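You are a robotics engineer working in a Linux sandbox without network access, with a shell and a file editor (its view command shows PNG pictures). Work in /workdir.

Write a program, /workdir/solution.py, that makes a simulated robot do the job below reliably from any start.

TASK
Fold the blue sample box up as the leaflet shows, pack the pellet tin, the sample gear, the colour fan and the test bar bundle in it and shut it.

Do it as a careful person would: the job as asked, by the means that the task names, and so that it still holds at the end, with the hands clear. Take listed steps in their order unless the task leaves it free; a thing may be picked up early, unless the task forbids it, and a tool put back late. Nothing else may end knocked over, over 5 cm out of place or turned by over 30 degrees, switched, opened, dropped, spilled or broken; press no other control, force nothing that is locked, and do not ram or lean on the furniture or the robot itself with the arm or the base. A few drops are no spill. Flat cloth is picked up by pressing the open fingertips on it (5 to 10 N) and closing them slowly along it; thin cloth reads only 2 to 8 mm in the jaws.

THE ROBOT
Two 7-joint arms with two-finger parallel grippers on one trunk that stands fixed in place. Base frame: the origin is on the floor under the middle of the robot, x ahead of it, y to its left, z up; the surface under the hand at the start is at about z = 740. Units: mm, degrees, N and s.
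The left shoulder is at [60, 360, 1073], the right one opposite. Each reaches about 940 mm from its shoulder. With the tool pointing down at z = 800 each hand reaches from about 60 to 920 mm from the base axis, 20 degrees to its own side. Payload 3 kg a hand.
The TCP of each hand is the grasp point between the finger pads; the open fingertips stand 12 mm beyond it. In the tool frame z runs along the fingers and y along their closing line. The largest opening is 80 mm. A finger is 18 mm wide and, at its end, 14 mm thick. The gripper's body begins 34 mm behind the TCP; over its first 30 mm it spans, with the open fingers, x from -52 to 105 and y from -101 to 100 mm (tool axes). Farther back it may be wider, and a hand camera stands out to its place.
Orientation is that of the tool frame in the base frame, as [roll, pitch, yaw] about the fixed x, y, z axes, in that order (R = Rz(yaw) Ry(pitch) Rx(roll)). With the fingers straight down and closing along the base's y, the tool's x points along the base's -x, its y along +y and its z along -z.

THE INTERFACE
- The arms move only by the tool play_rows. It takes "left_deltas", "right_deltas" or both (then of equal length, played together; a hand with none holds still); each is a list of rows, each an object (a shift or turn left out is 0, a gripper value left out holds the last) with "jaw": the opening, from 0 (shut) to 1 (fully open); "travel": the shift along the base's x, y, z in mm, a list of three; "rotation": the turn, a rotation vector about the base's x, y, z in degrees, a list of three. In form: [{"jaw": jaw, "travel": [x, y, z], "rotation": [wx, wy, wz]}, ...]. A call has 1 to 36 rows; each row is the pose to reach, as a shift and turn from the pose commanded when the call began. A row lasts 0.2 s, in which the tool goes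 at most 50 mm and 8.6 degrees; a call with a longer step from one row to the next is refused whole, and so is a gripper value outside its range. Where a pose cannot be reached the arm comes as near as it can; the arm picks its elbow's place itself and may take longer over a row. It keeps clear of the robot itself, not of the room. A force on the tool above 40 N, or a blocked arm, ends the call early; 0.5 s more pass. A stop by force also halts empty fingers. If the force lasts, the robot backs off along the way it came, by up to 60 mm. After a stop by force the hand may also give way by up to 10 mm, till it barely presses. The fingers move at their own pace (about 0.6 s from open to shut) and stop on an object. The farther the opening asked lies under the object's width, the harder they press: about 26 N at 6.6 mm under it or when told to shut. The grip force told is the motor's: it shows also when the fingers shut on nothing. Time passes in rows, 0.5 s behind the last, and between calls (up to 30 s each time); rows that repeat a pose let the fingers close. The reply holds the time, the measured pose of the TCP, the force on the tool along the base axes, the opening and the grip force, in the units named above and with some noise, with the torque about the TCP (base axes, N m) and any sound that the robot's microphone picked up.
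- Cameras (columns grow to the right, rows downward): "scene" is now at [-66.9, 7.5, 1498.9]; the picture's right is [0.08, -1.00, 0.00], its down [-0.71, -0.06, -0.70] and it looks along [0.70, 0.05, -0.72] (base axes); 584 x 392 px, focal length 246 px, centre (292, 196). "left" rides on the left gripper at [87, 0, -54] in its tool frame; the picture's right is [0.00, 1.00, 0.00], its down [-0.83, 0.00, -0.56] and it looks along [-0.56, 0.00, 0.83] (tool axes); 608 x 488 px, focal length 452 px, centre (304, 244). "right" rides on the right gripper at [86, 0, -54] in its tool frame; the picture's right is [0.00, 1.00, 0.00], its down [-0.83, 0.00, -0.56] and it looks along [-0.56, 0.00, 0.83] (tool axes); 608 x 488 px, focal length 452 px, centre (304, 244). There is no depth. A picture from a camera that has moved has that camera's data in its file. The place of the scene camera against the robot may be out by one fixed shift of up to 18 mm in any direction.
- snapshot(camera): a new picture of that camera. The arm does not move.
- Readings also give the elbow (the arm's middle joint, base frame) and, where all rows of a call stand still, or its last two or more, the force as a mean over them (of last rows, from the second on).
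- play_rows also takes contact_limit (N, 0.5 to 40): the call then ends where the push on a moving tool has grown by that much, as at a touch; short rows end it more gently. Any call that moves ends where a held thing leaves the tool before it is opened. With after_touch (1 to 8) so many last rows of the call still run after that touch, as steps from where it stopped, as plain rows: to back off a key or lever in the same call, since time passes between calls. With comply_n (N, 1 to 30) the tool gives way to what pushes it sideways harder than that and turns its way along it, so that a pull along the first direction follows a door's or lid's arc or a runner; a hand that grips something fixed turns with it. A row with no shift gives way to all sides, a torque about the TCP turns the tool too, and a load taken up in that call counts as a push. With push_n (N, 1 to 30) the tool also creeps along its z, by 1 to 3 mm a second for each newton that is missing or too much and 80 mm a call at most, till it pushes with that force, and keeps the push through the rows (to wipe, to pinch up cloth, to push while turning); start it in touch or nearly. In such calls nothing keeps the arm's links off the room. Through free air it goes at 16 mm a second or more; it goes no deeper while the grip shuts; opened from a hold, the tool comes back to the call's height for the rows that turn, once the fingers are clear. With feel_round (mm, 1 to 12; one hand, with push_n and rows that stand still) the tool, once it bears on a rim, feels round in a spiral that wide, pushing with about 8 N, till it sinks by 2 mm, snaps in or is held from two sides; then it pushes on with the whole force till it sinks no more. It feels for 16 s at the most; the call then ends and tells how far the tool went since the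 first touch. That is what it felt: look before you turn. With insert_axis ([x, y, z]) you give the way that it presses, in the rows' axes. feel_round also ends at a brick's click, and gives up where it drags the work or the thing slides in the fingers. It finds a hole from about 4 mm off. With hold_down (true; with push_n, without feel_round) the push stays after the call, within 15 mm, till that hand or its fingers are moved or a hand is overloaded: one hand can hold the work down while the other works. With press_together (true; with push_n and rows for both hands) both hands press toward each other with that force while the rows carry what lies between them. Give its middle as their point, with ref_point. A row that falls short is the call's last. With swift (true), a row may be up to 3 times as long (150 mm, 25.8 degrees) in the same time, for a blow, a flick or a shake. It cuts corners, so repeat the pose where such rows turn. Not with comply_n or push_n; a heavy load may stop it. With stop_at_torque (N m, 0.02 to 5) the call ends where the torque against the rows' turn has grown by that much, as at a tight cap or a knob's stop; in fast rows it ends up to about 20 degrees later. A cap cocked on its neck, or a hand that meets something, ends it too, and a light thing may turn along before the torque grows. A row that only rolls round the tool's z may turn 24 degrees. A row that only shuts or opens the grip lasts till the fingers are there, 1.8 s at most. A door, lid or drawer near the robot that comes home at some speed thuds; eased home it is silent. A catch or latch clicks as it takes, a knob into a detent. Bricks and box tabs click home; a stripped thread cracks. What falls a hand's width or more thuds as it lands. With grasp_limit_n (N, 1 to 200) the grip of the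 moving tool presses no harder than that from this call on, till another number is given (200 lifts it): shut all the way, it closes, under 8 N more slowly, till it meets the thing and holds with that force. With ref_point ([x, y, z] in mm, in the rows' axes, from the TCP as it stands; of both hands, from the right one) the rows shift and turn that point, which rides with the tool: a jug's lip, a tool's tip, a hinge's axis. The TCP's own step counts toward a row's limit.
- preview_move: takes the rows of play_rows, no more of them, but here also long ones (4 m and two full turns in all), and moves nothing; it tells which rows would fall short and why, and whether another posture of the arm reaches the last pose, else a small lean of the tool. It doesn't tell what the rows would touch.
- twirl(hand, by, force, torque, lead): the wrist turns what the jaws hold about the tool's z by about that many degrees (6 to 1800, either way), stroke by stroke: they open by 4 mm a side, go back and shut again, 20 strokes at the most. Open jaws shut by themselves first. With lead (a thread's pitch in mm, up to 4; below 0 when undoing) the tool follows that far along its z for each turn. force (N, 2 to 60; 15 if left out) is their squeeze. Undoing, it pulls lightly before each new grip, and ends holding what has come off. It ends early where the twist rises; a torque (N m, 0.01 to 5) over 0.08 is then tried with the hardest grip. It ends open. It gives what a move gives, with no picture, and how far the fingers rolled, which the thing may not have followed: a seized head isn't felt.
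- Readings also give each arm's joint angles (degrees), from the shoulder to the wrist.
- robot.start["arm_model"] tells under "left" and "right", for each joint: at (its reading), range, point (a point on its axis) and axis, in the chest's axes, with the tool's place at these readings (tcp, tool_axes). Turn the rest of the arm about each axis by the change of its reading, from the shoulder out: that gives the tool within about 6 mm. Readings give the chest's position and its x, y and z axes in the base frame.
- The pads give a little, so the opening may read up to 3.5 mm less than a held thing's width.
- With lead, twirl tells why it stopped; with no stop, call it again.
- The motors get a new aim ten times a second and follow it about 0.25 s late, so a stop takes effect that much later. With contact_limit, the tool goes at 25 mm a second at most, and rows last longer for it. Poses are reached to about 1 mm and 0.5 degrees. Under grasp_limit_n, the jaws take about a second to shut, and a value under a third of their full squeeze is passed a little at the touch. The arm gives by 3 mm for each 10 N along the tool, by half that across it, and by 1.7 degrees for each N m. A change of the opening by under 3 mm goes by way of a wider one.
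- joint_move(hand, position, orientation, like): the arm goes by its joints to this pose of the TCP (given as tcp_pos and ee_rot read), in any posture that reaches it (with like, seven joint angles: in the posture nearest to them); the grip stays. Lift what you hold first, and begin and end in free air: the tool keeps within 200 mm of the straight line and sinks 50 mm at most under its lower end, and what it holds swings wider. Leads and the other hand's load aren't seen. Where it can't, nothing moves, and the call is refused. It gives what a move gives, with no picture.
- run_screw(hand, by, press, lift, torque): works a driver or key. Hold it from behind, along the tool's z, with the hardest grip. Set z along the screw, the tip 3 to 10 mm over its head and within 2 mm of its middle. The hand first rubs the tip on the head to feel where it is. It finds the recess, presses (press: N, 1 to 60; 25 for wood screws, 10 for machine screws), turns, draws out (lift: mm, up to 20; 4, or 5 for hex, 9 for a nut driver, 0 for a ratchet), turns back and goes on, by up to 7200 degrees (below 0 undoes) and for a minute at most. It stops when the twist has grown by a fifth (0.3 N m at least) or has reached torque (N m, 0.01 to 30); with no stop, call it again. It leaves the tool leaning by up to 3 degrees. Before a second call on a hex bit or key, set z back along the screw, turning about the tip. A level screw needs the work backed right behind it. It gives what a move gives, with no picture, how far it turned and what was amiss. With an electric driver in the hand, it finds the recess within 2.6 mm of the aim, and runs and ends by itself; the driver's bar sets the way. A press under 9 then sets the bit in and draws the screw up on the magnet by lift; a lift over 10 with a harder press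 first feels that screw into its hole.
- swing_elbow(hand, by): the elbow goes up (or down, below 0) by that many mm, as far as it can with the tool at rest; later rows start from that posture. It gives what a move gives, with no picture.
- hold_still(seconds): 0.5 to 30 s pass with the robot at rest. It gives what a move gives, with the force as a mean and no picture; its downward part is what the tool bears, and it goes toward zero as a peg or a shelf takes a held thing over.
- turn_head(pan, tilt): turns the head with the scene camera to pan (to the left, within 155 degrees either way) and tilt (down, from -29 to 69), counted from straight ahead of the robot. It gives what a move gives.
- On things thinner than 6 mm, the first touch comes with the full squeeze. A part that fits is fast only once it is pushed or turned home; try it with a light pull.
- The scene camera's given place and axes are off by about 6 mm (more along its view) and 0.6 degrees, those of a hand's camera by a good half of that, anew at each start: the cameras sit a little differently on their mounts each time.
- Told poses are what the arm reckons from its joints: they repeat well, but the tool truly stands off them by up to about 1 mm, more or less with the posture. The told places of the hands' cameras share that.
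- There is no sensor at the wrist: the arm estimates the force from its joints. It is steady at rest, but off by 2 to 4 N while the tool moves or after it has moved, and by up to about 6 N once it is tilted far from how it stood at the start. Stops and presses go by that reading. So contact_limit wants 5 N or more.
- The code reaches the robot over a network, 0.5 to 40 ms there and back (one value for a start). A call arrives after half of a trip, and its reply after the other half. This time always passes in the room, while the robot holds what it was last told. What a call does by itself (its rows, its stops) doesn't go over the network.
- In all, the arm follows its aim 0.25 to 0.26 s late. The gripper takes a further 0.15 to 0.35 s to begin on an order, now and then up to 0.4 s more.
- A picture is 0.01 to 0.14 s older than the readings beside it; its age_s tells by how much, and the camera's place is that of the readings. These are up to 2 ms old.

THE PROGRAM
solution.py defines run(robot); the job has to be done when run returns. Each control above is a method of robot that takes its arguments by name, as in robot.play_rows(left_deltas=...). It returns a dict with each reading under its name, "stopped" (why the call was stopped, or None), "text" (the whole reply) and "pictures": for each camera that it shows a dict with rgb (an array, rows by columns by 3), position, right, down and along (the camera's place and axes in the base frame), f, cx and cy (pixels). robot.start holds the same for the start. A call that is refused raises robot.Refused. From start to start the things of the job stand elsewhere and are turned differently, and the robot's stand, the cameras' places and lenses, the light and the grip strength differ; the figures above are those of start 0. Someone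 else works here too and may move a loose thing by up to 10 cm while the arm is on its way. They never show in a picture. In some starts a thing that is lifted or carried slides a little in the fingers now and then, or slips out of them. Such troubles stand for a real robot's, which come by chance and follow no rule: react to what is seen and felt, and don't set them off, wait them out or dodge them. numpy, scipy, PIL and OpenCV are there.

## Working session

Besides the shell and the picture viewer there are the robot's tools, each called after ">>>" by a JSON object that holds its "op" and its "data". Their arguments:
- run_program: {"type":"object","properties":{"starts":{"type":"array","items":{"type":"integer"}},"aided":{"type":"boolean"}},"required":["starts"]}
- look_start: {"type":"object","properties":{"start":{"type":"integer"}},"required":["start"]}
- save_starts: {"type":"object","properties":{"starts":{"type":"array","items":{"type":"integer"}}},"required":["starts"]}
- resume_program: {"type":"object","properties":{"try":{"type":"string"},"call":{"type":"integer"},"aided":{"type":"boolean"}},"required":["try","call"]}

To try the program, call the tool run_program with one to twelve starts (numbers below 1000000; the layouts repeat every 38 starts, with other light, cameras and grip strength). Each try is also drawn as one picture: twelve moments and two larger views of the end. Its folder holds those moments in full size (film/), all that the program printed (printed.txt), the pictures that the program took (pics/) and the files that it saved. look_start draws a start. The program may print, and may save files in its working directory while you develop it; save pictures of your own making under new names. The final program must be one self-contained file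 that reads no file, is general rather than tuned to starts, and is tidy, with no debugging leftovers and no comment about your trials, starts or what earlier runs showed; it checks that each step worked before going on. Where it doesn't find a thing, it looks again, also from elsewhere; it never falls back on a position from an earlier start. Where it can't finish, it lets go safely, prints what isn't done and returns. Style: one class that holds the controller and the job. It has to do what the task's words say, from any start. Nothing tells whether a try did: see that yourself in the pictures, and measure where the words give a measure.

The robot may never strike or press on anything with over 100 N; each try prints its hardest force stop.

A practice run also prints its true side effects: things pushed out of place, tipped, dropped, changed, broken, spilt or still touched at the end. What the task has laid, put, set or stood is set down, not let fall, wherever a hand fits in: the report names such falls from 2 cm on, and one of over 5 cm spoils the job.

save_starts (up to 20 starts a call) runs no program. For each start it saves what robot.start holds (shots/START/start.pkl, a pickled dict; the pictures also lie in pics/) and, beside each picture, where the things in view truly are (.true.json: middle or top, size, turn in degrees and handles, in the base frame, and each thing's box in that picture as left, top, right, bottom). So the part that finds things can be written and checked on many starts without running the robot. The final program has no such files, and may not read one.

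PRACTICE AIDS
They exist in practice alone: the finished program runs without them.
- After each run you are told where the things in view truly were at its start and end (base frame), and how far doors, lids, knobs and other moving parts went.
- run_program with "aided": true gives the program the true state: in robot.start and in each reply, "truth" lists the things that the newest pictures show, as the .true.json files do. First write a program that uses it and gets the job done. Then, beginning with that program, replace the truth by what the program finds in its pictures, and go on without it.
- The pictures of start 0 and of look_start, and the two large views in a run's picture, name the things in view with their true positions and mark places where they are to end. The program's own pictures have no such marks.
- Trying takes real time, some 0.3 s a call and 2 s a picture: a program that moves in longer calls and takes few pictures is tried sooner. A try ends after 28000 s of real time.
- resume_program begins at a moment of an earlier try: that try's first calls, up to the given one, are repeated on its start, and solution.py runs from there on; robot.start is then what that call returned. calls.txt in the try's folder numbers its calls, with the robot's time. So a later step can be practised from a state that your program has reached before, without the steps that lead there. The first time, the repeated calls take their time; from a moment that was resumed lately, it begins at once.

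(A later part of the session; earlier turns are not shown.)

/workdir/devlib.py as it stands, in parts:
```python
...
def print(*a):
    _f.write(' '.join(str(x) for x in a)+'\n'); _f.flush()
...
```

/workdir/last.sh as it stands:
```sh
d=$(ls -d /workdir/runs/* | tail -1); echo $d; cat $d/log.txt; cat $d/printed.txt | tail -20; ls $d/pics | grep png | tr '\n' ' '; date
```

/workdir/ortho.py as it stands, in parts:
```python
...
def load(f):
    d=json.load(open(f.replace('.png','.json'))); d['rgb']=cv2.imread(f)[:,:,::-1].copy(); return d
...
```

>>> {"op": "run_program", "data": {"starts": [12], "aided": true}}

```text
start 12: the program ran to its end; ended at 105 s after 51 calls; force stops 0; side effects: sb box inner is still touched; picture: runs/011_start12/film.png
truly, at the start (base frame, mm): blue sample box middle [558.0, 20.0, 741.0], turned 7.0 degrees; pellet tin middle [603.0, -330.0, 749.0], turned -19.0 degrees; blue sample box inside top [558.0, 22.0, 743.0], turned 7.0 degrees; sample gear middle [857.0, -206.0, 748.0], turned -154.0 degrees; colour fan middle [733.0, 462.0, 748.0], turned 65.0 degrees; test bar bundle middle [495.0, 426.0, 748.0], turned -66.0 degrees; blue sample box left lid wing middle [425.0, 228.0, 741.0], turned to 0.0 degrees (shut 90.0, open 0.0); blue sample box left front ear middle [456.0, -105.0, 741.0], turned to -0.0 degrees (shut 90.0, open 0.0); blue sample box inner wall middle [579.0, -148.0, 741.0], turned to -0.0 degrees (shut 90.0, open 0.0); blue sample box lid middle [532.0, 238.0, 741.0], turned to 0.0 degrees (shut 90.0, open 0.0); blue sample box lid flap middle [520.0, 340.0, 741.0], turned to 0.0 degrees (shut 90.0, open 0.0); blue sample box wall top middle [575.0, -120.0, 741.0], turned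 to -0.0 degrees (shut 90.0, open 0.0); blue sample box front wall middle [572.0, -91.0, 741.0], turned to -0.0 degrees (shut 90.0, open 0.0); blue sample box left back ear middle [429.0, 117.0, 741.0], turned to 0.0 degrees (shut 90.0, open 0.0); blue sample box back wall middle [545.0, 132.0, 741.0], turned to -0.0 degrees (shut 90.0, open 0.0); blue sample box right lid wing middle [637.0, 254.0, 741.0], turned to 0.0 degrees (shut 90.0, open 0.0)
truly, at the end (base frame, mm): blue sample box middle [568.0, 24.0, 742.0], turned 9.0 degrees; pellet tin middle [603.0, -330.0, 749.0], turned -19.0 degrees; blue sample box inside top [568.0, 26.0, 743.0], turned 9.0 degrees; colour fan middle [733.0, 462.0, 748.0], turned 65.0 degrees; test bar bundle middle [495.0, 426.0, 748.0], turned -66.0 degrees; blue sample box inner wall middle [594.0, -144.0, 741.0], turned to 0.1 degrees (shut 90.0, open 0.0); blue sample box wall top middle [590.0, -116.0, 741.0], turned to -0.1 degrees (shut 90.0, open 0.0); blue sample box front wall middle [585.0, -87.0, 741.0], turned to -0.0 degrees (shut 90.0, open 0.0); blue sample box left back ear middle [439.0, 117.0, 754.0], turned to 0.0 degrees (shut 90.0, open 0.0); blue sample box back wall middle [551.0, 135.0, 742.0], turned to -0.0 degrees (shut 90.0, open 0.0); blue sample box left front ear middle [473.0, -104.0, 754.0], turned to 0.1 degrees (shut 90.0, open 0.0); blue sample box right front ear middle [701.0, -70.0, 744.0], turned to 0.0 degrees (shut 90.0, open 0.0); blue sample box left lid wing middle [429.0, 228.0, 742.0], turned to 0.1 degrees (shut 90.0, open 0.0); blue sample box lid middle [535.0, 241.0, 742.0], turned to 0.0 degrees (shut 90.0, open 0.0); blue sample box left side middle [456.0, 7.0, 754.0],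 turned to 29.9 degrees (shut 90.0, open 0.0); blue sample box right back ear middle [667.0, 152.0, 744.0], turned to 0.1 degrees (shut 90.0, open 0.0)
truly, parts that move: blue sample box left lid wing turns from 90 (shut) to 0 (open) degrees: 0 at the start, 0 to 0.1 on the way, 0.1 at the end; blue sample box left front ear turns from 90 (shut) to 0 (open) degrees: -0 at the start, -0 to 0.1 on the way, 0.1 at the end; blue sample box inner wall turns from 90 (shut) to 0 (open) degrees: -0 at the start, -0 to 0.1 on the way, 0.1 at the end; blue sample box lid turns from 90 (shut) to 0 (open) degrees: 0 at the start, 0 to 0 on the way, 0 at the end; blue sample box lid flap turns from 90 (shut) to 0 (open) degrees: 0 at the start, 0 to 0 on the way, 0 at the end; blue sample box wall top turns from 90 (shut) to 0 (open) degrees: -0 at the start, -0.1 to -0 on the way, -0.1 at the end; blue sample box front wall turns from 90 (shut) to 0 (open) degrees: -0 at the start, -0 to -0 on the way, -0 at the end; blue sample box left back ear turns from 90 (shut) to 0 (open) degrees: 0 at the start, 0 to 0 on the way, 0 at the end
```

```bash
cd /workdir; ./last.sh
```

```text
/workdir/runs/011_start12
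 3s r[-40.4,-4.4,10.5]F[0,1,0]g60 box -0.2,-0.0,0.1
 4s r[-39.4,-4.4,5.1]F[-2,-3,17]g60 box -0.2,-0.0,0.1
 8s l[136.6,9.5,8.9]F[-1,0,1]g0 box -0.2,-0.0,0.1
 9s l[136.6,9.7,3.0]F[-3,1,6]g0 box -0.2,-0.0,0.1
 10s l[156.0,10.3,7.6]F[-3,-1,1]g0 box -0.2,-0.0,0.1
 13s l[150.8,10.5,0.4]F[5,-2,0]g0 box -0.2,-0.0,0.1
low 13s l[150.8,10.5,0.4]F[5,-2,0]g0 box -0.2,-0.0,0.1
 14s l[150.4,10.9,1.0]F[9,0,0]g0 box -0.6,0.9,0.2
 15s l[140.5,9.1,25.8]F[-1,1,1]g0 box -1.4,1.0,0.3 RS=6
 17s l[121.4,10.6,34.1]F[-3,-1,-1]g0 box -1.4,1.0,0.3
 18s l[164.8,11.0,25.2]F[-2,-2,-0]g0 box -1.4,1.0,0.3
 20s r[-140.0,-4.9,80.7]F[1,0,0]g0 box -0.1,-0.7,0.0
 22s l[40.4,9.4,11.8]F[-1,1,-1]g60 box -0.1,-0.8,-0.0
 24s l[40.6,9.8,5.8]F[-1,2,16]g60 box -0.1,-0.8,-0.0
 26s r[-137.0,-4.9,9.5]F[0,-0,1]g0 box -0.1,-0.8,-0.0
 27s r[-136.7,-5.0,3.2]F[-2,-2,8]g0 box -0.1,-0.8,-0.0
 29s r[-156.9,-4.9,8.1]F[0,1,1]g0 box -0.1,-0.8,-0.0
 31s r[-151.6,-4.8,-1.1]F[-6,-0,1]g0 box -0.1,-0.8,-0.0
low 31s r[-151.6,-4.8,-1.1]F[-6,-0,1]g0 box -0.1,-0.8,-0.0 RS=6
 32s r[-151.5,-4.8,-1.1]F[-9,-0,2]g0 box -0.1,-0.8,-0.0
 34s r[-145.0,-4.7,23.1]F[-6,0,-3]g0 box 1.7,-0.2,-0.0 LS=27
 35s r[-120.0,-4.0,37.5]F[-5,0,2]g0 box 2.0,-0.3,-0.0 LS=67
 37s r[-161.1,-5.1,27.8]F[0,0,-0]g0 box 2.0,-0.3,-0.0 LS=31
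 40s l[160.2,20.1,11.5]F[-2,-1,0]g0 r[-160.3,-20.0,11.7]F[1,0,2]g0 box -1.4,0.3,-0.1
 44s l[72.1,19.8,31.4]F[-2,-1,2]g0 r[-71.8,-19.5,31.6]F[-0,-0,1]g0 box 9.6,1.9,1.5
held 54s l[72.3,20.0,31.3]F[-2,-1,2]g0 r[-71.9,-19.3,31.7]F[-0,0,0]g0 box 9.6,1.9,1.5 LS=30 RS=6
 56s l[126.0,20.5,80.0]F[-2,0,-0]g0 r[-124.9,-20.1,80.6]F[-1,-0,-0]g0 box 9.6,1.9,1.5
SIDES 56s l[126.0,20.5,80.0]F[-2,0,-0]g0 r[-124.9,-20.1,80.6]F[-1,-0,-0]g0 box 9.6,1.9,1.5 LS=30 RS=6
 59s l[0.5,214.7,80.4]F[-2,0,0]g80 r[-120.6,-130.1,80.8]F[1,2,0]g0 box 0.1,-0.0,-0.1
 60s l[0.8,214.9,9.4]F[-3,0,-1]g80 box 0.1,-0.0,-0.1
 62s l[0.7,214.8,2.9]F[-2,0,18]g80 box 0.1,-0.0,-0.1
 63s r[-123.4,-109.2,33.4]F[-0,-1,1]g0 box 0.1,-0.0,-0.1
 66s r[-58.7,-61.6,34.4]F[0,-1,0]g0 box 0.1,-0.0,-0.1
 70s r[-65.7,-120.9,78.0]F[0,0,0]g0 box 0.1,-0.0,-0.1
 73s r[123.0,-109.5,34.8]F[-0,0,1]g0 box 0.1,0.0,-0.1
 76s r[57.0,-61.2,34.2]F[1,1,0]g0 box 0.1,0.0,-0.1
 80s r[63.2,-121.8,78.8]F[1,1,-0]g0 box 0.1,0.0,-0.1
 84s l[120.3,129.7,80.0]F[-2,0,-0]g0 r[-0.8,-171.7,80.7]F[-0,-1,1]g80 box -0.1,-0.0,0.1
 85s r[-0.7,-171.5,11.2]F[-1,-0,1]g80 box -0.1,-0.0,0.1
 87s r[-0.3,-171.4,5.2]F[-0,1,18]g80 box -0.1,-0.0,0.1
 88s l[123.1,108.7,33.4]F[-1,-1,0]g0 box -0.1,-0.0,0.1
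 91s l[57.7,61.5,32.8]F[-2,-0,2]g0 box -0.1,0.0,0.1
 96s l[64.3,121.1,77.8]F[0,-1,0]g0 box -0.1,0.0,0.1
 98s l[-123.4,108.5,33.1]F[-2,0,-1]g0 box -0.1,-0.0,0.1
 101s l[-58.0,61.6,33.0]F[-2,1,-0]g0 box -0.1,-0.0,0.1
 105s l[-65.1,121.5,78.0]F[-1,-0,-0]g0 box -0.1,-0.0,0.1
EARS 105s l[-65.1,121.5,78.0]F[-1,-0,-0]g0 r[-0.2,-171.5,5.2]F[1,0,18]g80 box -0.1,-0.0,0.1 LS=30
000_left.png 000_right.png 000_scene.png 034_left.png 035_right.png 066_left.png 067_right.png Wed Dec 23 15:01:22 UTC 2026
```

```bash
cd /workdir && ls && cat core0.py && cat steps.py && cat devlib.py && cat exp.py tail.py b.sh last.sh
```

```text
b.sh
core0.py
devlib.py
exp.py
kin.py
last.sh
lib0.py
log.txt
mont.py
ortho.py
pics
runs
shots
show_truth.py
solution.py
start0
steps.py
tail.py
import numpy as np
import cv2
from scipy.spatial.transform import Rotation

HANDS = ("left", "right")
TIP = 12.0


def cos(a):
    return np.cos(np.radians(a))


def sin(a):
    return np.sin(np.radians(a))


def turn(x=0.0, y=0.0, z=0.0):
    return Rotation.from_rotvec([x, y, z], degrees=True).as_matrix()


def stance(yaw=0.0, lean_u=0.0, lean_v=0.0):
    return turn(-lean_v, lean_u) @ turn(z=yaw) @ np.diag([-1.0, 1.0, -1.0])


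class Trouble(Exception):
    pass


class Core:
    def __init__(self, robot):
        self.robot = robot
        self.reading = robot.start
        self.origin = np.array([0.0, 0.0, 740.0])
        self.axes = np.eye(3)
        self.aim = {}
        self.gap = {h: min(80.0, self.reading[h + "_gripper_width"]) for h in HANDS}
        for hand in HANDS:
            self.aim[hand] = self.measured(hand)

    def measured(self, hand):
        rotation = Rotation.from_euler("xyz", self.reading[hand + "_ee_rot"], degrees=True)
        return np.array(self.reading[hand + "_tcp_pos"], float), rotation.as_matrix()

    def tip(self, hand, aimed=False):
        place, axes = self.aim[hand] if aimed else self.measured(hand)
        return self.axes.T @ (place + TIP * axes[:, 2] - self.origin)

    def force(self, hand):
        return self.axes.T @ np.array(self.reading[hand + "_force"])

    def move(self, ways, speed=200.0, dwell=0, **options):
        """ways: hand -> list of (tip, stance, gap)"""
        now = {h: (*self.aim[h], self.gap[h]) for h in ways}
        rows = {h: [] for h in ways}
        for leg in range(max(len(w) for w in ways.values())):
            goal, count = {}, 1
            for hand, way in ways.items():
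                place, axes, gap = now[hand]
                tip, new_axes, new_gap = (*way[leg], None, None)[:3] if leg < len(way) else (None,) * 3
                new_axes = axes if new_axes is None else self.axes @ new_axes
                tip = place + TIP * axes[:, 2] if tip is None else self.origin + self.axes @ np.array(tip, float)
                goal[hand] = (tip - TIP * new_axes[:, 2], new_axes, gap if new_gap is None else new_gap)
                angle = np.degrees(Rotation.from_matrix(new_axes @ axes.T).magnitude())
                count = max(count, int(np.ceil(max(np.linalg.norm(goal[hand][0] - place) / (0.2 * speed), angle / 8.0))))
            for hand in ways:
                (place, axes, gap), (new_place, new_axes, new_gap) = now[hand], goal[hand]
                swing = Rotation.from_matrix(new_axes @ axes.T).as_rotvec(degrees=True)
                for part in np.arange(1, count + 1) / count:
                    rows[hand].append((place + part * (new_place - place), turn(*(part * swing)) @ axes, new_gap))
            now = goal
        for hand in ways:
            rows[hand] += rows[hand][-1:] * dwell
        for first in range(0, len(rows[hand]), 36):
            deltas = {h + "_deltas": [self.delta(h, *row) for row in rows[h][first:first + 36]] for h in ways}
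            self.reading = self.robot.play_rows(**deltas, **options)
            for hand in ways:
                *self.aim[hand], self.gap[hand] = rows[hand][first:first + 36][-1]
            if self.reading["stopped"]:
                for hand in HANDS:
                    self.aim[hand] = self.measured(hand)
                raise Trouble(self.reading["stopped"])
            if "out of reach" in self.reading["text"]:
                for hand in ways:
                    self.aim[hand] = self.measured(hand)
                raise Trouble("reach")

    def delta(self, hand, place, axes, gap):
        start, start_axes = self.aim[hand]
        swing = Rotation.from_matrix(axes @ start_axes.T).as_rotvec(degrees=True)
        return {"travel": (place - start).tolist(), "rotation": swing.tolist(), "jaw": float(np.clip(gap / 80.0, 0, 1))}

    def go(self, hand, tip=None, axes=None, gap=None, **options):
        self.move({hand: [(tip, axes, gap)]}, **options)

    def trace(self, hand, tips, **options):
        self.move({hand: [(tip,) for tip in tips]}, **options)

    def wait(self, seconds):
        self.reading = self.robot.hold_still(seconds=seconds)

    def settle(self, hand):
        self.aim[hand] = (self.measured(hand)[0], self.aim[hand][1])
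SHOULDER={'left':np.array([60,360,0.]),'right':np.array([60,-360,0.])}
class Steps(Core):
    def corner(self, axes, direction, gap=0.0):
        """Offset from the tip's middle to the part of the finger ends that lies foremost along direction."""
        along = axes.T @ np.array(direction, float)
        side = np.where(np.abs(along[:2]) > 0.2, np.sign(along[:2]), 0.0)
        return axes[:, :2] @ (side * [8.7, 14.0 + gap / 2])
    def drop(self, axes, gap=0.0):
        return np.abs(axes[2, :2]) @ [8.7, 14.0 + gap / 2]
    def hop(self, targets, height=80.0):
        ways = {}
        for hand, (tip, axes, gap) in targets.items():
            here = self.tip(hand, True)
            ways[hand] = [([*here[:2], max(here[2], height)],), ([*tip[:2], max(tip[2], height)], axes, gap), (tip,)]
        self.move(ways)
    def hold(self, hand, u, v, axes, gap, against=(0, 0), depth=8.0):
        level = 3.0 + self.drop(axes, gap)
        self.hop({hand: ([u, v, level + 6], axes, gap)})
        outward = self.axes.T @ (self.aim[hand][0] - SHOULDER[hand])
        shift = -0.25 * depth * outward[:2] / np.linalg.norm(outward[:2]) + against
        self.trace(hand, [[u, v, level - 1], [u + shift[0], v + shift[1], level - depth]], speed=15)
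    def prise(self, hand, edge, inward, axes, radius, height, push=10.0):
        edge, inward = np.array([*edge, 0.0]), np.array([*inward, 0.0])
        up = np.array([0, 0, 1.0])
        at = edge - self.corner(axes, inward)
        self.hop({hand: (edge + 6 * inward + 9 * up, axes, 0)})
        self.go(hand, edge + 6 * inward + 0.3 * up, speed=12, dwell=1)
        low = (self.tip(hand)[2] - 2.9) * up
        self.trace(hand, [edge + 6 * inward + 9 * up, at - 5 * inward + 8 * up], speed=60)
        self.trace(hand, [at - 4 * inward + low + 0.6 * up, at + low, at + 2.5 * inward + low - 0.5 * up], speed=12)
        self.log('low',[hand])
        press = dict(push_n=push, insert_axis=(self.axes @ inward).tolist())
        self.go(hand, dwell=1, **press)
        start = self.tip(hand, True)
        self.trace(hand, [start + h * up + (radius - np.sqrt(radius ** 2 - h ** 2)) * inward for h in np.linspace(0, height, 6)[1:]], speed=30, **press)
        self.aim[hand] = (self.measured(hand)[0] + self.axes @ (0.3 * push * inward), self.aim[hand][1])
    def raise_panel(self, hand, side, hinge, v, width, axes):
        self.prise(hand, (side * (hinge + width), v), (-side, 0), axes, width, 0.5 * width)
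        off = self.corner(axes, (-side, 0, 0))
        self.trace(hand, [np.array([side * (hinge + width * cos(a)), v, width * sin(a) - e]) - off for a, e in ((45, 5), (60, 10), (70, 14))], speed=40)
        self.go(hand, np.array([side * (hinge + width + 10), v, width * .5]) - off, speed=80, dwell=1)
        self.settle(hand)
    def squeeze(self, hinge, v, width, angle, seconds):
        ways, start, back = {}, {}, {}
        for hand, side in (("left", 1), ("right", -1)):
            def at(u, z, lean):
                axes = stance(0, side * lean, side * 8)
                return np.array([side * (hinge + u), v + side * 20, z]) - self.corner(axes, (-side, 0, 0)), axes, 0
            start[hand] = at(width + 8, 0.22 * width, 0)
            ways[hand] = [at(width * cos(a) + 1.5, width * sin(a) - 11, 0) for a in (35, 45, 60, 75)]
            r = width - 9
            ways[hand] += [at(r * cos(a) + 1.5 * sin(a), 1.5 + r * sin(a) - 1.5 * cos(a), min(15, a - 85)) for a in np.linspace(90, angle, 6)]
            back[hand] = [ways[hand][-3], ways[hand][-6], at(25, r, 5), at(25, 80, 0)]
        self.hop(start)
        self.move(ways, speed=40)
        self.wait(seconds); self.log('held')
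        self.move(back, speed=80)
    def sides(self):
        self.hold("right", -40, -5, stance(0, -12), 60, (1, 0))
        self.raise_panel("left", 1, 91.5, 10, 51.5, stance())
        self.frame()
        self.hop({"right": ([-140, -5, 80], stance(), 0)})
        self.hold("left", 40, 10, stance(0, 20), 60, (-1, 0))
        self.raise_panel("right", -1, 91.5, -5, 51.5, stance())
        self.frame()
        self.squeeze(91.5, 0, 51.5, 134, 10)
    def ear(self, hand, side, end, angle, seconds):
        axes = stance(0, 0, 6 * end)
        hinge = np.array([side * 94.0, end * 83.3, 33.0])
        def at(a, r=45):
            along = np.array([-side * sin(a), end * cos(a), 0])
            push = np.array([-side * cos(a), -end * sin(a), 0])
            return hinge + r * along - 1.5 * push - self.corner(axes, push) * [1, 1, 0]
        self.hop({hand: (at(-25), axes, 0)})
        self.trace(hand, [at(a) for a in np.linspace(15, angle, 9)], speed=70)
        self.wait(seconds)
        self.trace(hand, [at(a) for a in (120, 90, 60)] + [at(60) + [0, 0, 45]], speed=120)
    def ears(self):
        self.frame()
        self.hop({"left": ([0, 215, 80], stance(), 80), "right": ([-120, -130, 80], stance(), 0)})
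        self.hold("left", 0, 215, stance(), 80)
        for side in (-1, 1):
            self.ear("right", side, -1, 145, 2)
        self.frame()
        self.hop({"left": ([120, 130, 80], stance(), 0), "right": ([0, -172, 80], stance(90, 0, -12), 80)})
        self.hold("right", 0, -172, stance(90, 0, -12), 80)
        for side in (1, -1):
            self.ear("left", side, 1, 145, 2)

import time, traceback
np.set_printoptions(precision=1,suppress=True,linewidth=200)
_f=open('log.txt','w')
def print(*a):
    _f.write(' '.join(str(x) for x in a)+'\n'); _f.flush()
SH={'left side':'LS','right side':'RS','left front ear':'LFE','right front ear':'RFE','left back ear':'LBE','right back ear':'RBE','front wall':'FW','wall top':'WT','inner wall':'IW','back wall':'BW','lid':'LID','lid flap':'FL','left lid wing':'LW','right lid wing':'RW'}
PIV={'left side':(-91.5,0),'right side':(91.5,0),'front wall':(0,-86.5),'back wall':(0,86.5)}
def f1(v): return ','.join(f'{x:.1f}' for x in v)
def f0(v): return ','.join(f'{x:.0f}' for x in v)
class DevMixin:
    quiet=False
    def T(s): return {t['name'].replace('blue sample box ',''):t for t in s.reading.get('truth',[])}
    def ang(s,n): return s.T().get(n,{}).get('now',np.nan)
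    def true_frame(s):
        T=s.T(); b=T['blue sample box']; A=[(0,0)];B=[b['centre'][:2]]
        for k,p in PIV.items():
            if k in T: A.append(p);B.append(T[k]['pivot'][:2])
        a=np.radians(b['yaw']);ev=np.array([-np.sin(a),np.cos(a)])
        for k in('lid','lid flap','inner wall','wall top'):
            if k in T:
                for w in('pivot','centre'): B.append(T[k][w][:2]);A.append((0,(np.array(B[-1])-B[0])@ev))
        A=np.array(A,float);B=np.array(B);a0=A-A.mean(0);b0=B-B.mean(0)
        yaw=np.degrees(np.arctan2((a0[:,0]*b0[:,1]-a0[:,1]*b0[:,0]).sum(),(a0*b0).sum()))
        R=turn(z=yaw); return np.r_[B.mean(0)-R[:2,:2]@A.mean(0),740.],R
    def frame(s): s.origin,s.axes=s.true_frame()
    def log(s,tag='',hands=HANDS):
        T=s.T(); bx=''
        if 'blue sample box' in T:
            o,R=s.true_frame(); bx='box '+f1(np.r_[(s.axes.T@(o-s.origin))[:2],np.degrees(np.arcsin((s.axes.T@R)[1,0]))])+(f" tilt{T['blue sample box']['tilt']}" if T['blue sample box']['tilt'] else '')
        old=s.__dict__.setdefault('_old',{}); ch=[]
        for k,v in SH.items():
            if k in T and (abs(T[k]['now']-old.get(k,0))>1.5 or (tag and abs(T[k]['now'])>1.5)): old[k]=T[k]['now']; ch.append(f"{v}={T[k]['now']:.0f}")
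        print(f"{tag} {s.reading['t']:.0f}s",*[f"{h[0]}[{f1(s.tip(h))}]F[{f0(s.force(h))}]g{s.reading[h+'_gripper_width']:.0f}" for h in hands],bx,*ch,*[l for l in s.reading['text'].split('\n') if not l.startswith(('t:','left_','right_','chest','head','left joints','right joints','stops so'))])
    def move(s,ways,*a,**k):
        try: return super().move(ways,*a,**k)
        finally:
            if not s.quiet: s.log('',list(ways))
    def snap(s,*cams):
        for c in cams: s.reading=s.robot.snapshot(camera=c)
class Dev(DevMixin,Steps):
    def job(s):
        s.frame()
        s.sides(); s.log('SIDES'); s.snap('left','right')
        s.ears(); s.log('EARS'); s.snap('left','right')
def run(robot):
    d=Dev(robot)
    try: d.job()
    except Exception: print(traceback.format_exc())
cd /workdir; cat core0.py steps.py devlib.py exp.py tail.py > solution.py
d=$(ls -d /workdir/runs/* | tail -1); echo $d; cat $d/log.txt; cat $d/printed.txt | tail -20; ls $d/pics | grep png | tr '\n' ' '; date
```

```bash
cd /workdir && cat kin.py && cat mont.py && cat ortho.py && ls runs && ls runs/011_start12 && ./last.sh
```

```text
import numpy as np,pickle
from scipy.spatial.transform import Rotation as Rot
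S=pickle.load(open('/workdir/shots/0/start.pkl','rb')); AM=S['arm_model']; CH=np.array([0,0,1073.1])
def rot(a,t):
    a=np.array(a);a=a/np.linalg.norm(a);K=np.array([[0,-a[2],a[1]],[a[2],0,-a[0]],[-a[1],a[0],0]]);return np.eye(3)+np.sin(t)*K+(1-np.cos(t))*K@K
def fk(h,q):
    m=AM[h];R=np.eye(3);t=np.zeros(3);P=[];A=[]
    for i in range(7):
        p=np.array(m['point'][i]);a=np.array(m['axis'][i])
        P.append(R@p+t+CH);A.append(R@a)
        Ri=rot(a,np.radians(q[i]-m['at'][i]));t=t+R@(p-Ri@p);R=R@Ri
    return R@np.array(m['tcp'])+t+CH,R@np.array(m['tool_axes']).T,np.array(P),np.array(A)
def caps(h,q,sg=None):
    p,R,P,A=fk(h,q)
    sg=sg or (1 if h=='right' else -1)
    f=A[4]*(1 if h=='right' else -1); y=A[5]*sg; W=P[4]; z=R[:,2]
    return [(P[1],P[2],62),(P[3]-A[3]*55,P[3]+A[3]*55,58),(W-310*f,W-210*f,58),(W-200*f+70*y,W-40*f+90*y,32),(W-10*y,W+80*y,50),(p-255*z,p-150*z,45),(W,p-207*z,48)]

from lib0 import ori,rz,DOWN
import builtins;print=builtins.print
def ik(h,q,p,R,n=None):
    q=np.array(q,float);p0,R0,_,_=fk(h,q);w=Rot.from_matrix(R@R0.T).as_rotvec()
    n=n or int(max(np.linalg.norm(p-p0)/30,np.linalg.norm(w)/.1))+1;rg=np.array(AM[h]['range'])
    for i in list(range(1,n+1))+[n]*3:
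        pt=p0+(p-p0)*i/n;Rt=Rot.from_rotvec(w*i/n).as_matrix()@R0
        pc,Rc,P,A=fk(h,q)
        e=np.r_[(pt-pc)/300,Rot.from_matrix(Rt@Rc.T).as_rotvec()]
        J=np.vstack([np.cross(A,pc-P).T/300,A.T])
        q=np.clip(q+np.degrees(J.T@np.linalg.solve(J@J.T+1e-4*np.eye(6),e)),rg[:,0],rg[:,1])
    return q
def gap(ql,qr):
    t=np.linspace(0,1,8)[:,None];best=(1e9,)
    for i,(a,b,r) in enumerate(caps('left',ql)):
        for j,(c,d,s) in enumerate(caps('right',qr)):
            D=np.linalg.norm((a+(b-a)*t)[:,None]-(c+(d-c)*t)[None],axis=2).min()-r-s
            best=min(best,(round(D),i,j))
    return best
BOX=[(558,20,7),(435,-60,0),(435,60,10),(520,-80,-5),(520,80,12),(605,-50,10),(605,50,-3),(605,0,3)]
def pose(box,h,q,Q,q0=None):
    A=rz(box[2]);R=A@Q;p=np.array([box[0],box[1],740])+A@np.array(q,float)-12*R[:,2]
    return ik(h,S[h+'_joint angles'] if q0 is None else q0,p,R)
def test(name,l,L,r,Rr):
    o=[];m=[]
    for b in BOX:
        ql,qr=pose(b,'left',l,L),pose(b,'right',r,Rr);o.append(gap(ql,qr)[0])
        rg=np.array(AM['left']['range']);m.append([np.minimum(q-rg[:,0],rg[:,1]-q) for q in (ql,qr)])
    m=np.min(m,0);print(name,o,'margins',[(int(x.argmin())+1,int(x.min())) for x in m])
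import sys
from PIL import Image, ImageDraw
def mont(fs,out,cols=3,rot=False,scale=1):
    ims=[Image.open(f).convert('RGB') for f in fs]
    if rot: ims=[i.rotate(180) if 'scene' not in f else i for i,f in zip(ims,fs)]
    ims=[i.resize((int(i.width*scale),int(i.height*scale)),Image.LANCZOS) for i in ims]
    w=max(i.width for i in ims);h=max(i.height for i in ims)
    cols=min(cols,len(ims))
    W=Image.new('RGB',(cols*w,((len(ims)+cols-1)//cols)*h))
    for k,i in enumerate(ims):
        ImageDraw.Draw(i).text((3,3),fs[k].split('/')[-1],fill=(255,255,0))
        W.paste(i,((k%cols)*w,(k//cols)*h))
    W.save(out)
if __name__=='__main__':
    mont(sys.argv[4:],'/workdir/pics/m.png',int(sys.argv[1]),int(sys.argv[2]),float(sys.argv[3]))
import json,numpy as np,cv2
def load(f):
    d=json.load(open(f.replace('.png','.json'))); d['rgb']=cv2.imread(f)[:,:,::-1].copy(); return d
def proj(c,P):
    Q=P-np.array(c['position']); z=Q@np.array(c['along'])
    return np.stack([c['cx']+c['f']*(Q@np.array(c['right']))/z,c['cy']+c['f']*(Q@np.array(c['down']))/z],-1)
if __name__=='__main__':
    a=np.radians(15.8);c0=np.array([618,35,743.])
    S=3
    v,u=np.meshgrid(np.arange(360,-220,-1/S),np.arange(160,-160,-1/S))
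    P=c0+np.stack([u*np.cos(a)-v*np.sin(a),u*np.sin(a)+v*np.cos(a),0*u],-1)
    out=np.zeros(u.shape+(3,),np.uint8);best=np.full(u.shape,1e9)
    for n in (18,20,23,25):
        c=load(f'runs/002_start0/pics/0{n}_left.png');p=proj(c,P).astype(np.float32)
        im=cv2.remap(c['rgb'],p[...,0]-.5,p[...,1]-.5,cv2.INTER_CUBIC)
        d=np.abs(p[...,0]-304);m=d<best;out[m]=im[m];best[m]=d[m]
    out=np.clip(out*1.4,0,255).astype(np.uint8)
    for k in range(-200,360,50):
        x=int((360-k)*S);cv2.line(out,(x,0),(x,12),(255,0,0));cv2.putText(out,str(k),(x,25),0,.5,(255,0,0))
    for k in range(-150,160,50):
        x=int((160-k)*S);cv2.line(out,(0,x),(12,x),(255,0,0));cv2.putText(out,str(k),(14,x),0,.5,(255,0,0))
    cv2.imwrite('pics/o.png',out[:,:,::-1])
002_start0
003_start0
004_start0
005_start0
006_start0
007_start0
008_start0
009_start0
010_start12
011_start12
calls.txt
film
film.png
log.txt
pics
printed.txt
solution.py
/workdir/runs/011_start12
 3s r[-40.4,-4.4,10.5]F[0,1,0]g60 box -0.2,-0.0,0.1
 4s r[-39.4,-4.4,5.1]F[-2,-3,17]g60 box -0.2,-0.0,0.1
 8s l[136.6,9.5,8.9]F[-1,0,1]g0 box -0.2,-0.0,0.1
 9s l[136.6,9.7,3.0]F[-3,1,6]g0 box -0.2,-0.0,0.1
 10s l[156.0,10.3,7.6]F[-3,-1,1]g0 box -0.2,-0.0,0.1
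 13s l[150.8,10.5,0.4]F[5,-2,0]g0 box -0.2,-0.0,0.1
low 13s l[150.8,10.5,0.4]F[5,-2,0]g0 box -0.2,-0.0,0.1
 14s l[150.4,10.9,1.0]F[9,0,0]g0 box -0.6,0.9,0.2
 15s l[140.5,9.1,25.8]F[-1,1,1]g0 box -1.4,1.0,0.3 RS=6
 17s l[121.4,10.6,34.1]F[-3,-1,-1]g0 box -1.4,1.0,0.3
 18s l[164.8,11.0,25.2]F[-2,-2,-0]g0 box -1.4,1.0,0.3
 20s r[-140.0,-4.9,80.7]F[1,0,0]g0 box -0.1,-0.7,0.0
 22s l[40.4,9.4,11.8]F[-1,1,-1]g60 box -0.1,-0.8,-0.0
 24s l[40.6,9.8,5.8]F[-1,2,16]g60 box -0.1,-0.8,-0.0
 26s r[-137.0,-4.9,9.5]F[0,-0,1]g0 box -0.1,-0.8,-0.0
 27s r[-136.7,-5.0,3.2]F[-2,-2,8]g0 box -0.1,-0.8,-0.0
 29s r[-156.9,-4.9,8.1]F[0,1,1]g0 box -0.1,-0.8,-0.0
 31s r[-151.6,-4.8,-1.1]F[-6,-0,1]g0 box -0.1,-0.8,-0.0
low 31s r[-151.6,-4.8,-1.1]F[-6,-0,1]g0 box -0.1,-0.8,-0.0 RS=6
 32s r[-151.5,-4.8,-1.1]F[-9,-0,2]g0 box -0.1,-0.8,-0.0
 34s r[-145.0,-4.7,23.1]F[-6,0,-3]g0 box 1.7,-0.2,-0.0 LS=27
 35s r[-120.0,-4.0,37.5]F[-5,0,2]g0 box 2.0,-0.3,-0.0 LS=67
 37s r[-161.1,-5.1,27.8]F[0,0,-0]g0 box 2.0,-0.3,-0.0 LS=31
 40s l[160.2,20.1,11.5]F[-2,-1,0]g0 r[-160.3,-20.0,11.7]F[1,0,2]g0 box -1.4,0.3,-0.1
 44s l[72.1,19.8,31.4]F[-2,-1,2]g0 r[-71.8,-19.5,31.6]F[-0,-0,1]g0 box 9.6,1.9,1.5
held 54s l[72.3,20.0,31.3]F[-2,-1,2]g0 r[-71.9,-19.3,31.7]F[-0,0,0]g0 box 9.6,1.9,1.5 LS=30 RS=6
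 56s l[126.0,20.5,80.0]F[-2,0,-0]g0 r[-124.9,-20.1,80.6]F[-1,-0,-0]g0 box 9.6,1.9,1.5
SIDES 56s l[126.0,20.5,80.0]F[-2,0,-0]g0 r[-124.9,-20.1,80.6]F[-1,-0,-0]g0 box 9.6,1.9,1.5 LS=30 RS=6
 59s l[0.5,214.7,80.4]F[-2,0,0]g80 r[-120.6,-130.1,80.8]F[1,2,0]g0 box 0.1,-0.0,-0.1
 60s l[0.8,214.9,9.4]F[-3,0,-1]g80 box 0.1,-0.0,-0.1
 62s l[0.7,214.8,2.9]F[-2,0,18]g80 box 0.1,-0.0,-0.1
 63s r[-123.4,-109.2,33.4]F[-0,-1,1]g0 box 0.1,-0.0,-0.1
 66s r[-58.7,-61.6,34.4]F[0,-1,0]g0 box 0.1,-0.0,-0.1
 70s r[-65.7,-120.9,78.0]F[0,0,0]g0 box 0.1,-0.0,-0.1
 73s r[123.0,-109.5,34.8]F[-0,0,1]g0 box 0.1,0.0,-0.1
 76s r[57.0,-61.2,34.2]F[1,1,0]g0 box 0.1,0.0,-0.1
 80s r[63.2,-121.8,78.8]F[1,1,-0]g0 box 0.1,0.0,-0.1
 84s l[120.3,129.7,80.0]F[-2,0,-0]g0 r[-0.8,-171.7,80.7]F[-0,-1,1]g80 box -0.1,-0.0,0.1
 85s r[-0.7,-171.5,11.2]F[-1,-0,1]g80 box -0.1,-0.0,0.1
 87s r[-0.3,-171.4,5.2]F[-0,1,18]g80 box -0.1,-0.0,0.1
 88s l[123.1,108.7,33.4]F[-1,-1,0]g0 box -0.1,-0.0,0.1
 91s l[57.7,61.5,32.8]F[-2,-0,2]g0 box -0.1,0.0,0.1
 96s l[64.3,121.1,77.8]F[0,-1,0]g0 box -0.1,0.0,0.1
 98s l[-123.4,108.5,33.1]F[-2,0,-1]g0 box -0.1,-0.0,0.1
 101s l[-58.0,61.6,33.0]F[-2,1,-0]g0 box -0.1,-0.0,0.1
 105s l[-65.1,121.5,78.0]F[-1,-0,-0]g0 box -0.1,-0.0,0.1
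EARS 105s l[-65.1,121.5,78.0]F[-1,-0,-0]g0 r[-0.2,-171.5,5.2]F[1,0,18]g80 box -0.1,-0.0,0.1 LS=30
000_left.png 000_right.png 000_scene.png 034_left.png 035_right.png 066_left.png 067_right.png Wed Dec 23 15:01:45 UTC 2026
```

```bash
cd /workdir && ls pics shots/12 shots/12/pics && cat show_truth.py && python3 -c "
import json
d=json.load(open('shots/12/pics/000_scene.true.json'))
print(type(d))
for t in (d if isinstance(d,list) else d.get('things',d)): print(t)
"
```

```text
pics:
all.png
m.png
o.png

shots/12:
pics
start.pkl

shots/12/pics:
000_left.json
000_left.png
000_left.true.json
000_right.json
000_right.png
000_right.true.json
000_scene.json
000_scene.png
000_scene.true.json
import json,sys,glob
for s in range(38):
    try: fs=sorted(glob.glob(f'shots/{s}/pics/*.true.json'))
    except: continue
    if not fs: continue
    T={}
    for f in fs:
        for t in json.load(open(f))['things']: T[t['name']]=t
    print(s, end=' ')
    for n,t in T.items():
        if 'moves' not in t: print('|',n[-10:], [int(v) for v in t.get('centre',t.get('top'))[:2]], [int(v) for v in t['size']], int(t['yaw']),end=' ')
    print()
<class 'dict'>
{'name': 'blue sample box', 'centre': [558.0, 20.0, 741.0], 'size': [183.0, 173.0, 3.0], 'yaw': 7.0, 'tilt': 0, 'foot_top_z': [740.0, 743.0], 'box': [278, 193, 331, 236]}
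{'name': 'pellet tin', 'centre': [603.0, -330.0, 749.0], 'size': [48.0, 48.0, 19.0], 'yaw': -19.0, 'tilt': 0, 'foot_top_z': [740.0, 759.0], 'box': [395, 201, 410, 214]}
{'name': 'blue sample box inside', 'top': [558.0, 22.0, 743.0], 'size': [156.0, 136.0], 'yaw': 7.0}
{'name': 'sample gear', 'centre': [857.0, -206.0, 748.0], 'size': [47.0, 47.0, 16.0], 'yaw': -154.0, 'tilt': 0, 'foot_top_z': [740.0, 756.0]}
{'name': 'colour fan', 'centre': [733.0, 462.0, 748.0], 'size': [70.0, 34.0, 17.0], 'yaw': 65.0, 'tilt': 0, 'foot_top_z': [740.0, 757.0], 'box': [196, 173, 206, 180]}
{'name': 'test bar bundle', 'centre': [495.0, 426.0, 748.0], 'size': [75.0, 18.0, 16.0], 'yaw': -66.0, 'tilt': 0, 'foot_top_z': [740.0, 756.0], 'box': [173, 214, 197, 227]}
{'name': 'blue sample box left lid wing', 'centre': [425.0, 228.0, 741.0], 'handles': [[409.0, 238.0, 741.0]], 'moves': 'turns', 'axis': [-0.12, 0.99, 0.0], 'pivot': [445.0, 228.0, 741.0], 'now': 0.0, 'shut_open': [90.0, 0.0], 'box': [216, 235, 262, 248]}
{'name': 'blue sample box left front ear', 'centre': [456.0, -105.0, 741.0], 'handles': [[468.0, -127.0, 741.0]], 'moves': 'turns', 'axis': [-0.99, -0.12, 0.0], 'pivot': [451.0, -76.0, 741.0], 'now': -0.0, 'shut_open': [90.0, 0.0], 'box': [331, 233, 350, 246]}
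{'name': 'blue sample box inner wall', 'centre': [579.0, -148.0, 741.0], 'handles': [[581.0, -165.0, 741.0]], 'moves': 'turns', 'axis': [-0.99, -0.12, 0.0], 'pivot': [576.0, -123.0, 741.0], 'now': -0.0, 'shut_open': [90.0, 0.0], 'box': [339, 193, 363, 232]}
{'name': 'blue sample box lid', 'centre': [532.0, 238.0, 741.0], 'moves': 'turns', 'axis': [0.99, 0.12, 0.0], 'pivot': [542.0, 157.0, 741.0], 'now': 0.0, 'shut_open': [90.0, 0.0], 'box': [214, 197, 265, 238]}
{'name': 'blue sample box lid flap', 'centre': [520.0, 340.0, 741.0], 'handles': [[518.0, 353.0, 741.0]], 'moves': 'turns', 'axis': [0.99, 0.12, 0.0], 'pivot': [522.0, 319.0, 741.0], 'now': 0.0, 'shut_open': [90.0, 0.0], 'box': [202, 200, 221, 236]}
{'name': 'blue sample box wall top', 'centre': [575.0, -120.0, 741.0], 'moves': 'turns', 'axis': [-0.99, -0.12, 0.0], 'pivot': [575.0, -116.0, 741.0], 'now': -0.0, 'shut_open': [90.0, 0.0], 'box': [338, 193, 348, 232]}
{'name': 'blue sample box front wall', 'centre': [572.0, -91.0, 741.0], 'moves': 'turns', 'axis': [-0.99, -0.12, 0.0], 'pivot': [569.0, -66.0, 741.0], 'now': -0.0, 'shut_open': [90.0, 0.0], 'box': [324, 193, 347, 234]}
{'name': 'blue sample box left back ear', 'centre': [429.0, 117.0, 741.0], 'handles': [[436.0, 140.0, 741.0]], 'moves': 'turns', 'axis': [0.99, 0.12, 0.0], 'pivot': [431.0, 89.0, 741.0], 'now': 0.0, 'shut_open': [90.0, 0.0], 'box': [262, 236, 280, 249]}
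{'name': 'blue sample box back wall', 'centre': [545.0, 132.0, 741.0], 'moves': 'turns', 'axis': [0.99, 0.12, 0.0], 'pivot': [548.0, 106.0, 741.0], 'now': -0.0, 'shut_open': [90.0, 0.0], 'box': [263, 195, 279, 236]}
{'name': 'blue sample box right lid wing', 'centre': [637.0, 254.0, 741.0], 'handles': [[651.0, 268.0, 741.0]], 'moves': 'turns', 'axis': [0.12, -0.99, 0.0], 'pivot': [618.0, 248.0, 741.0], 'now': 0.0, 'shut_open': [90.0, 0.0], 'box': [223, 189, 263, 198]}
```

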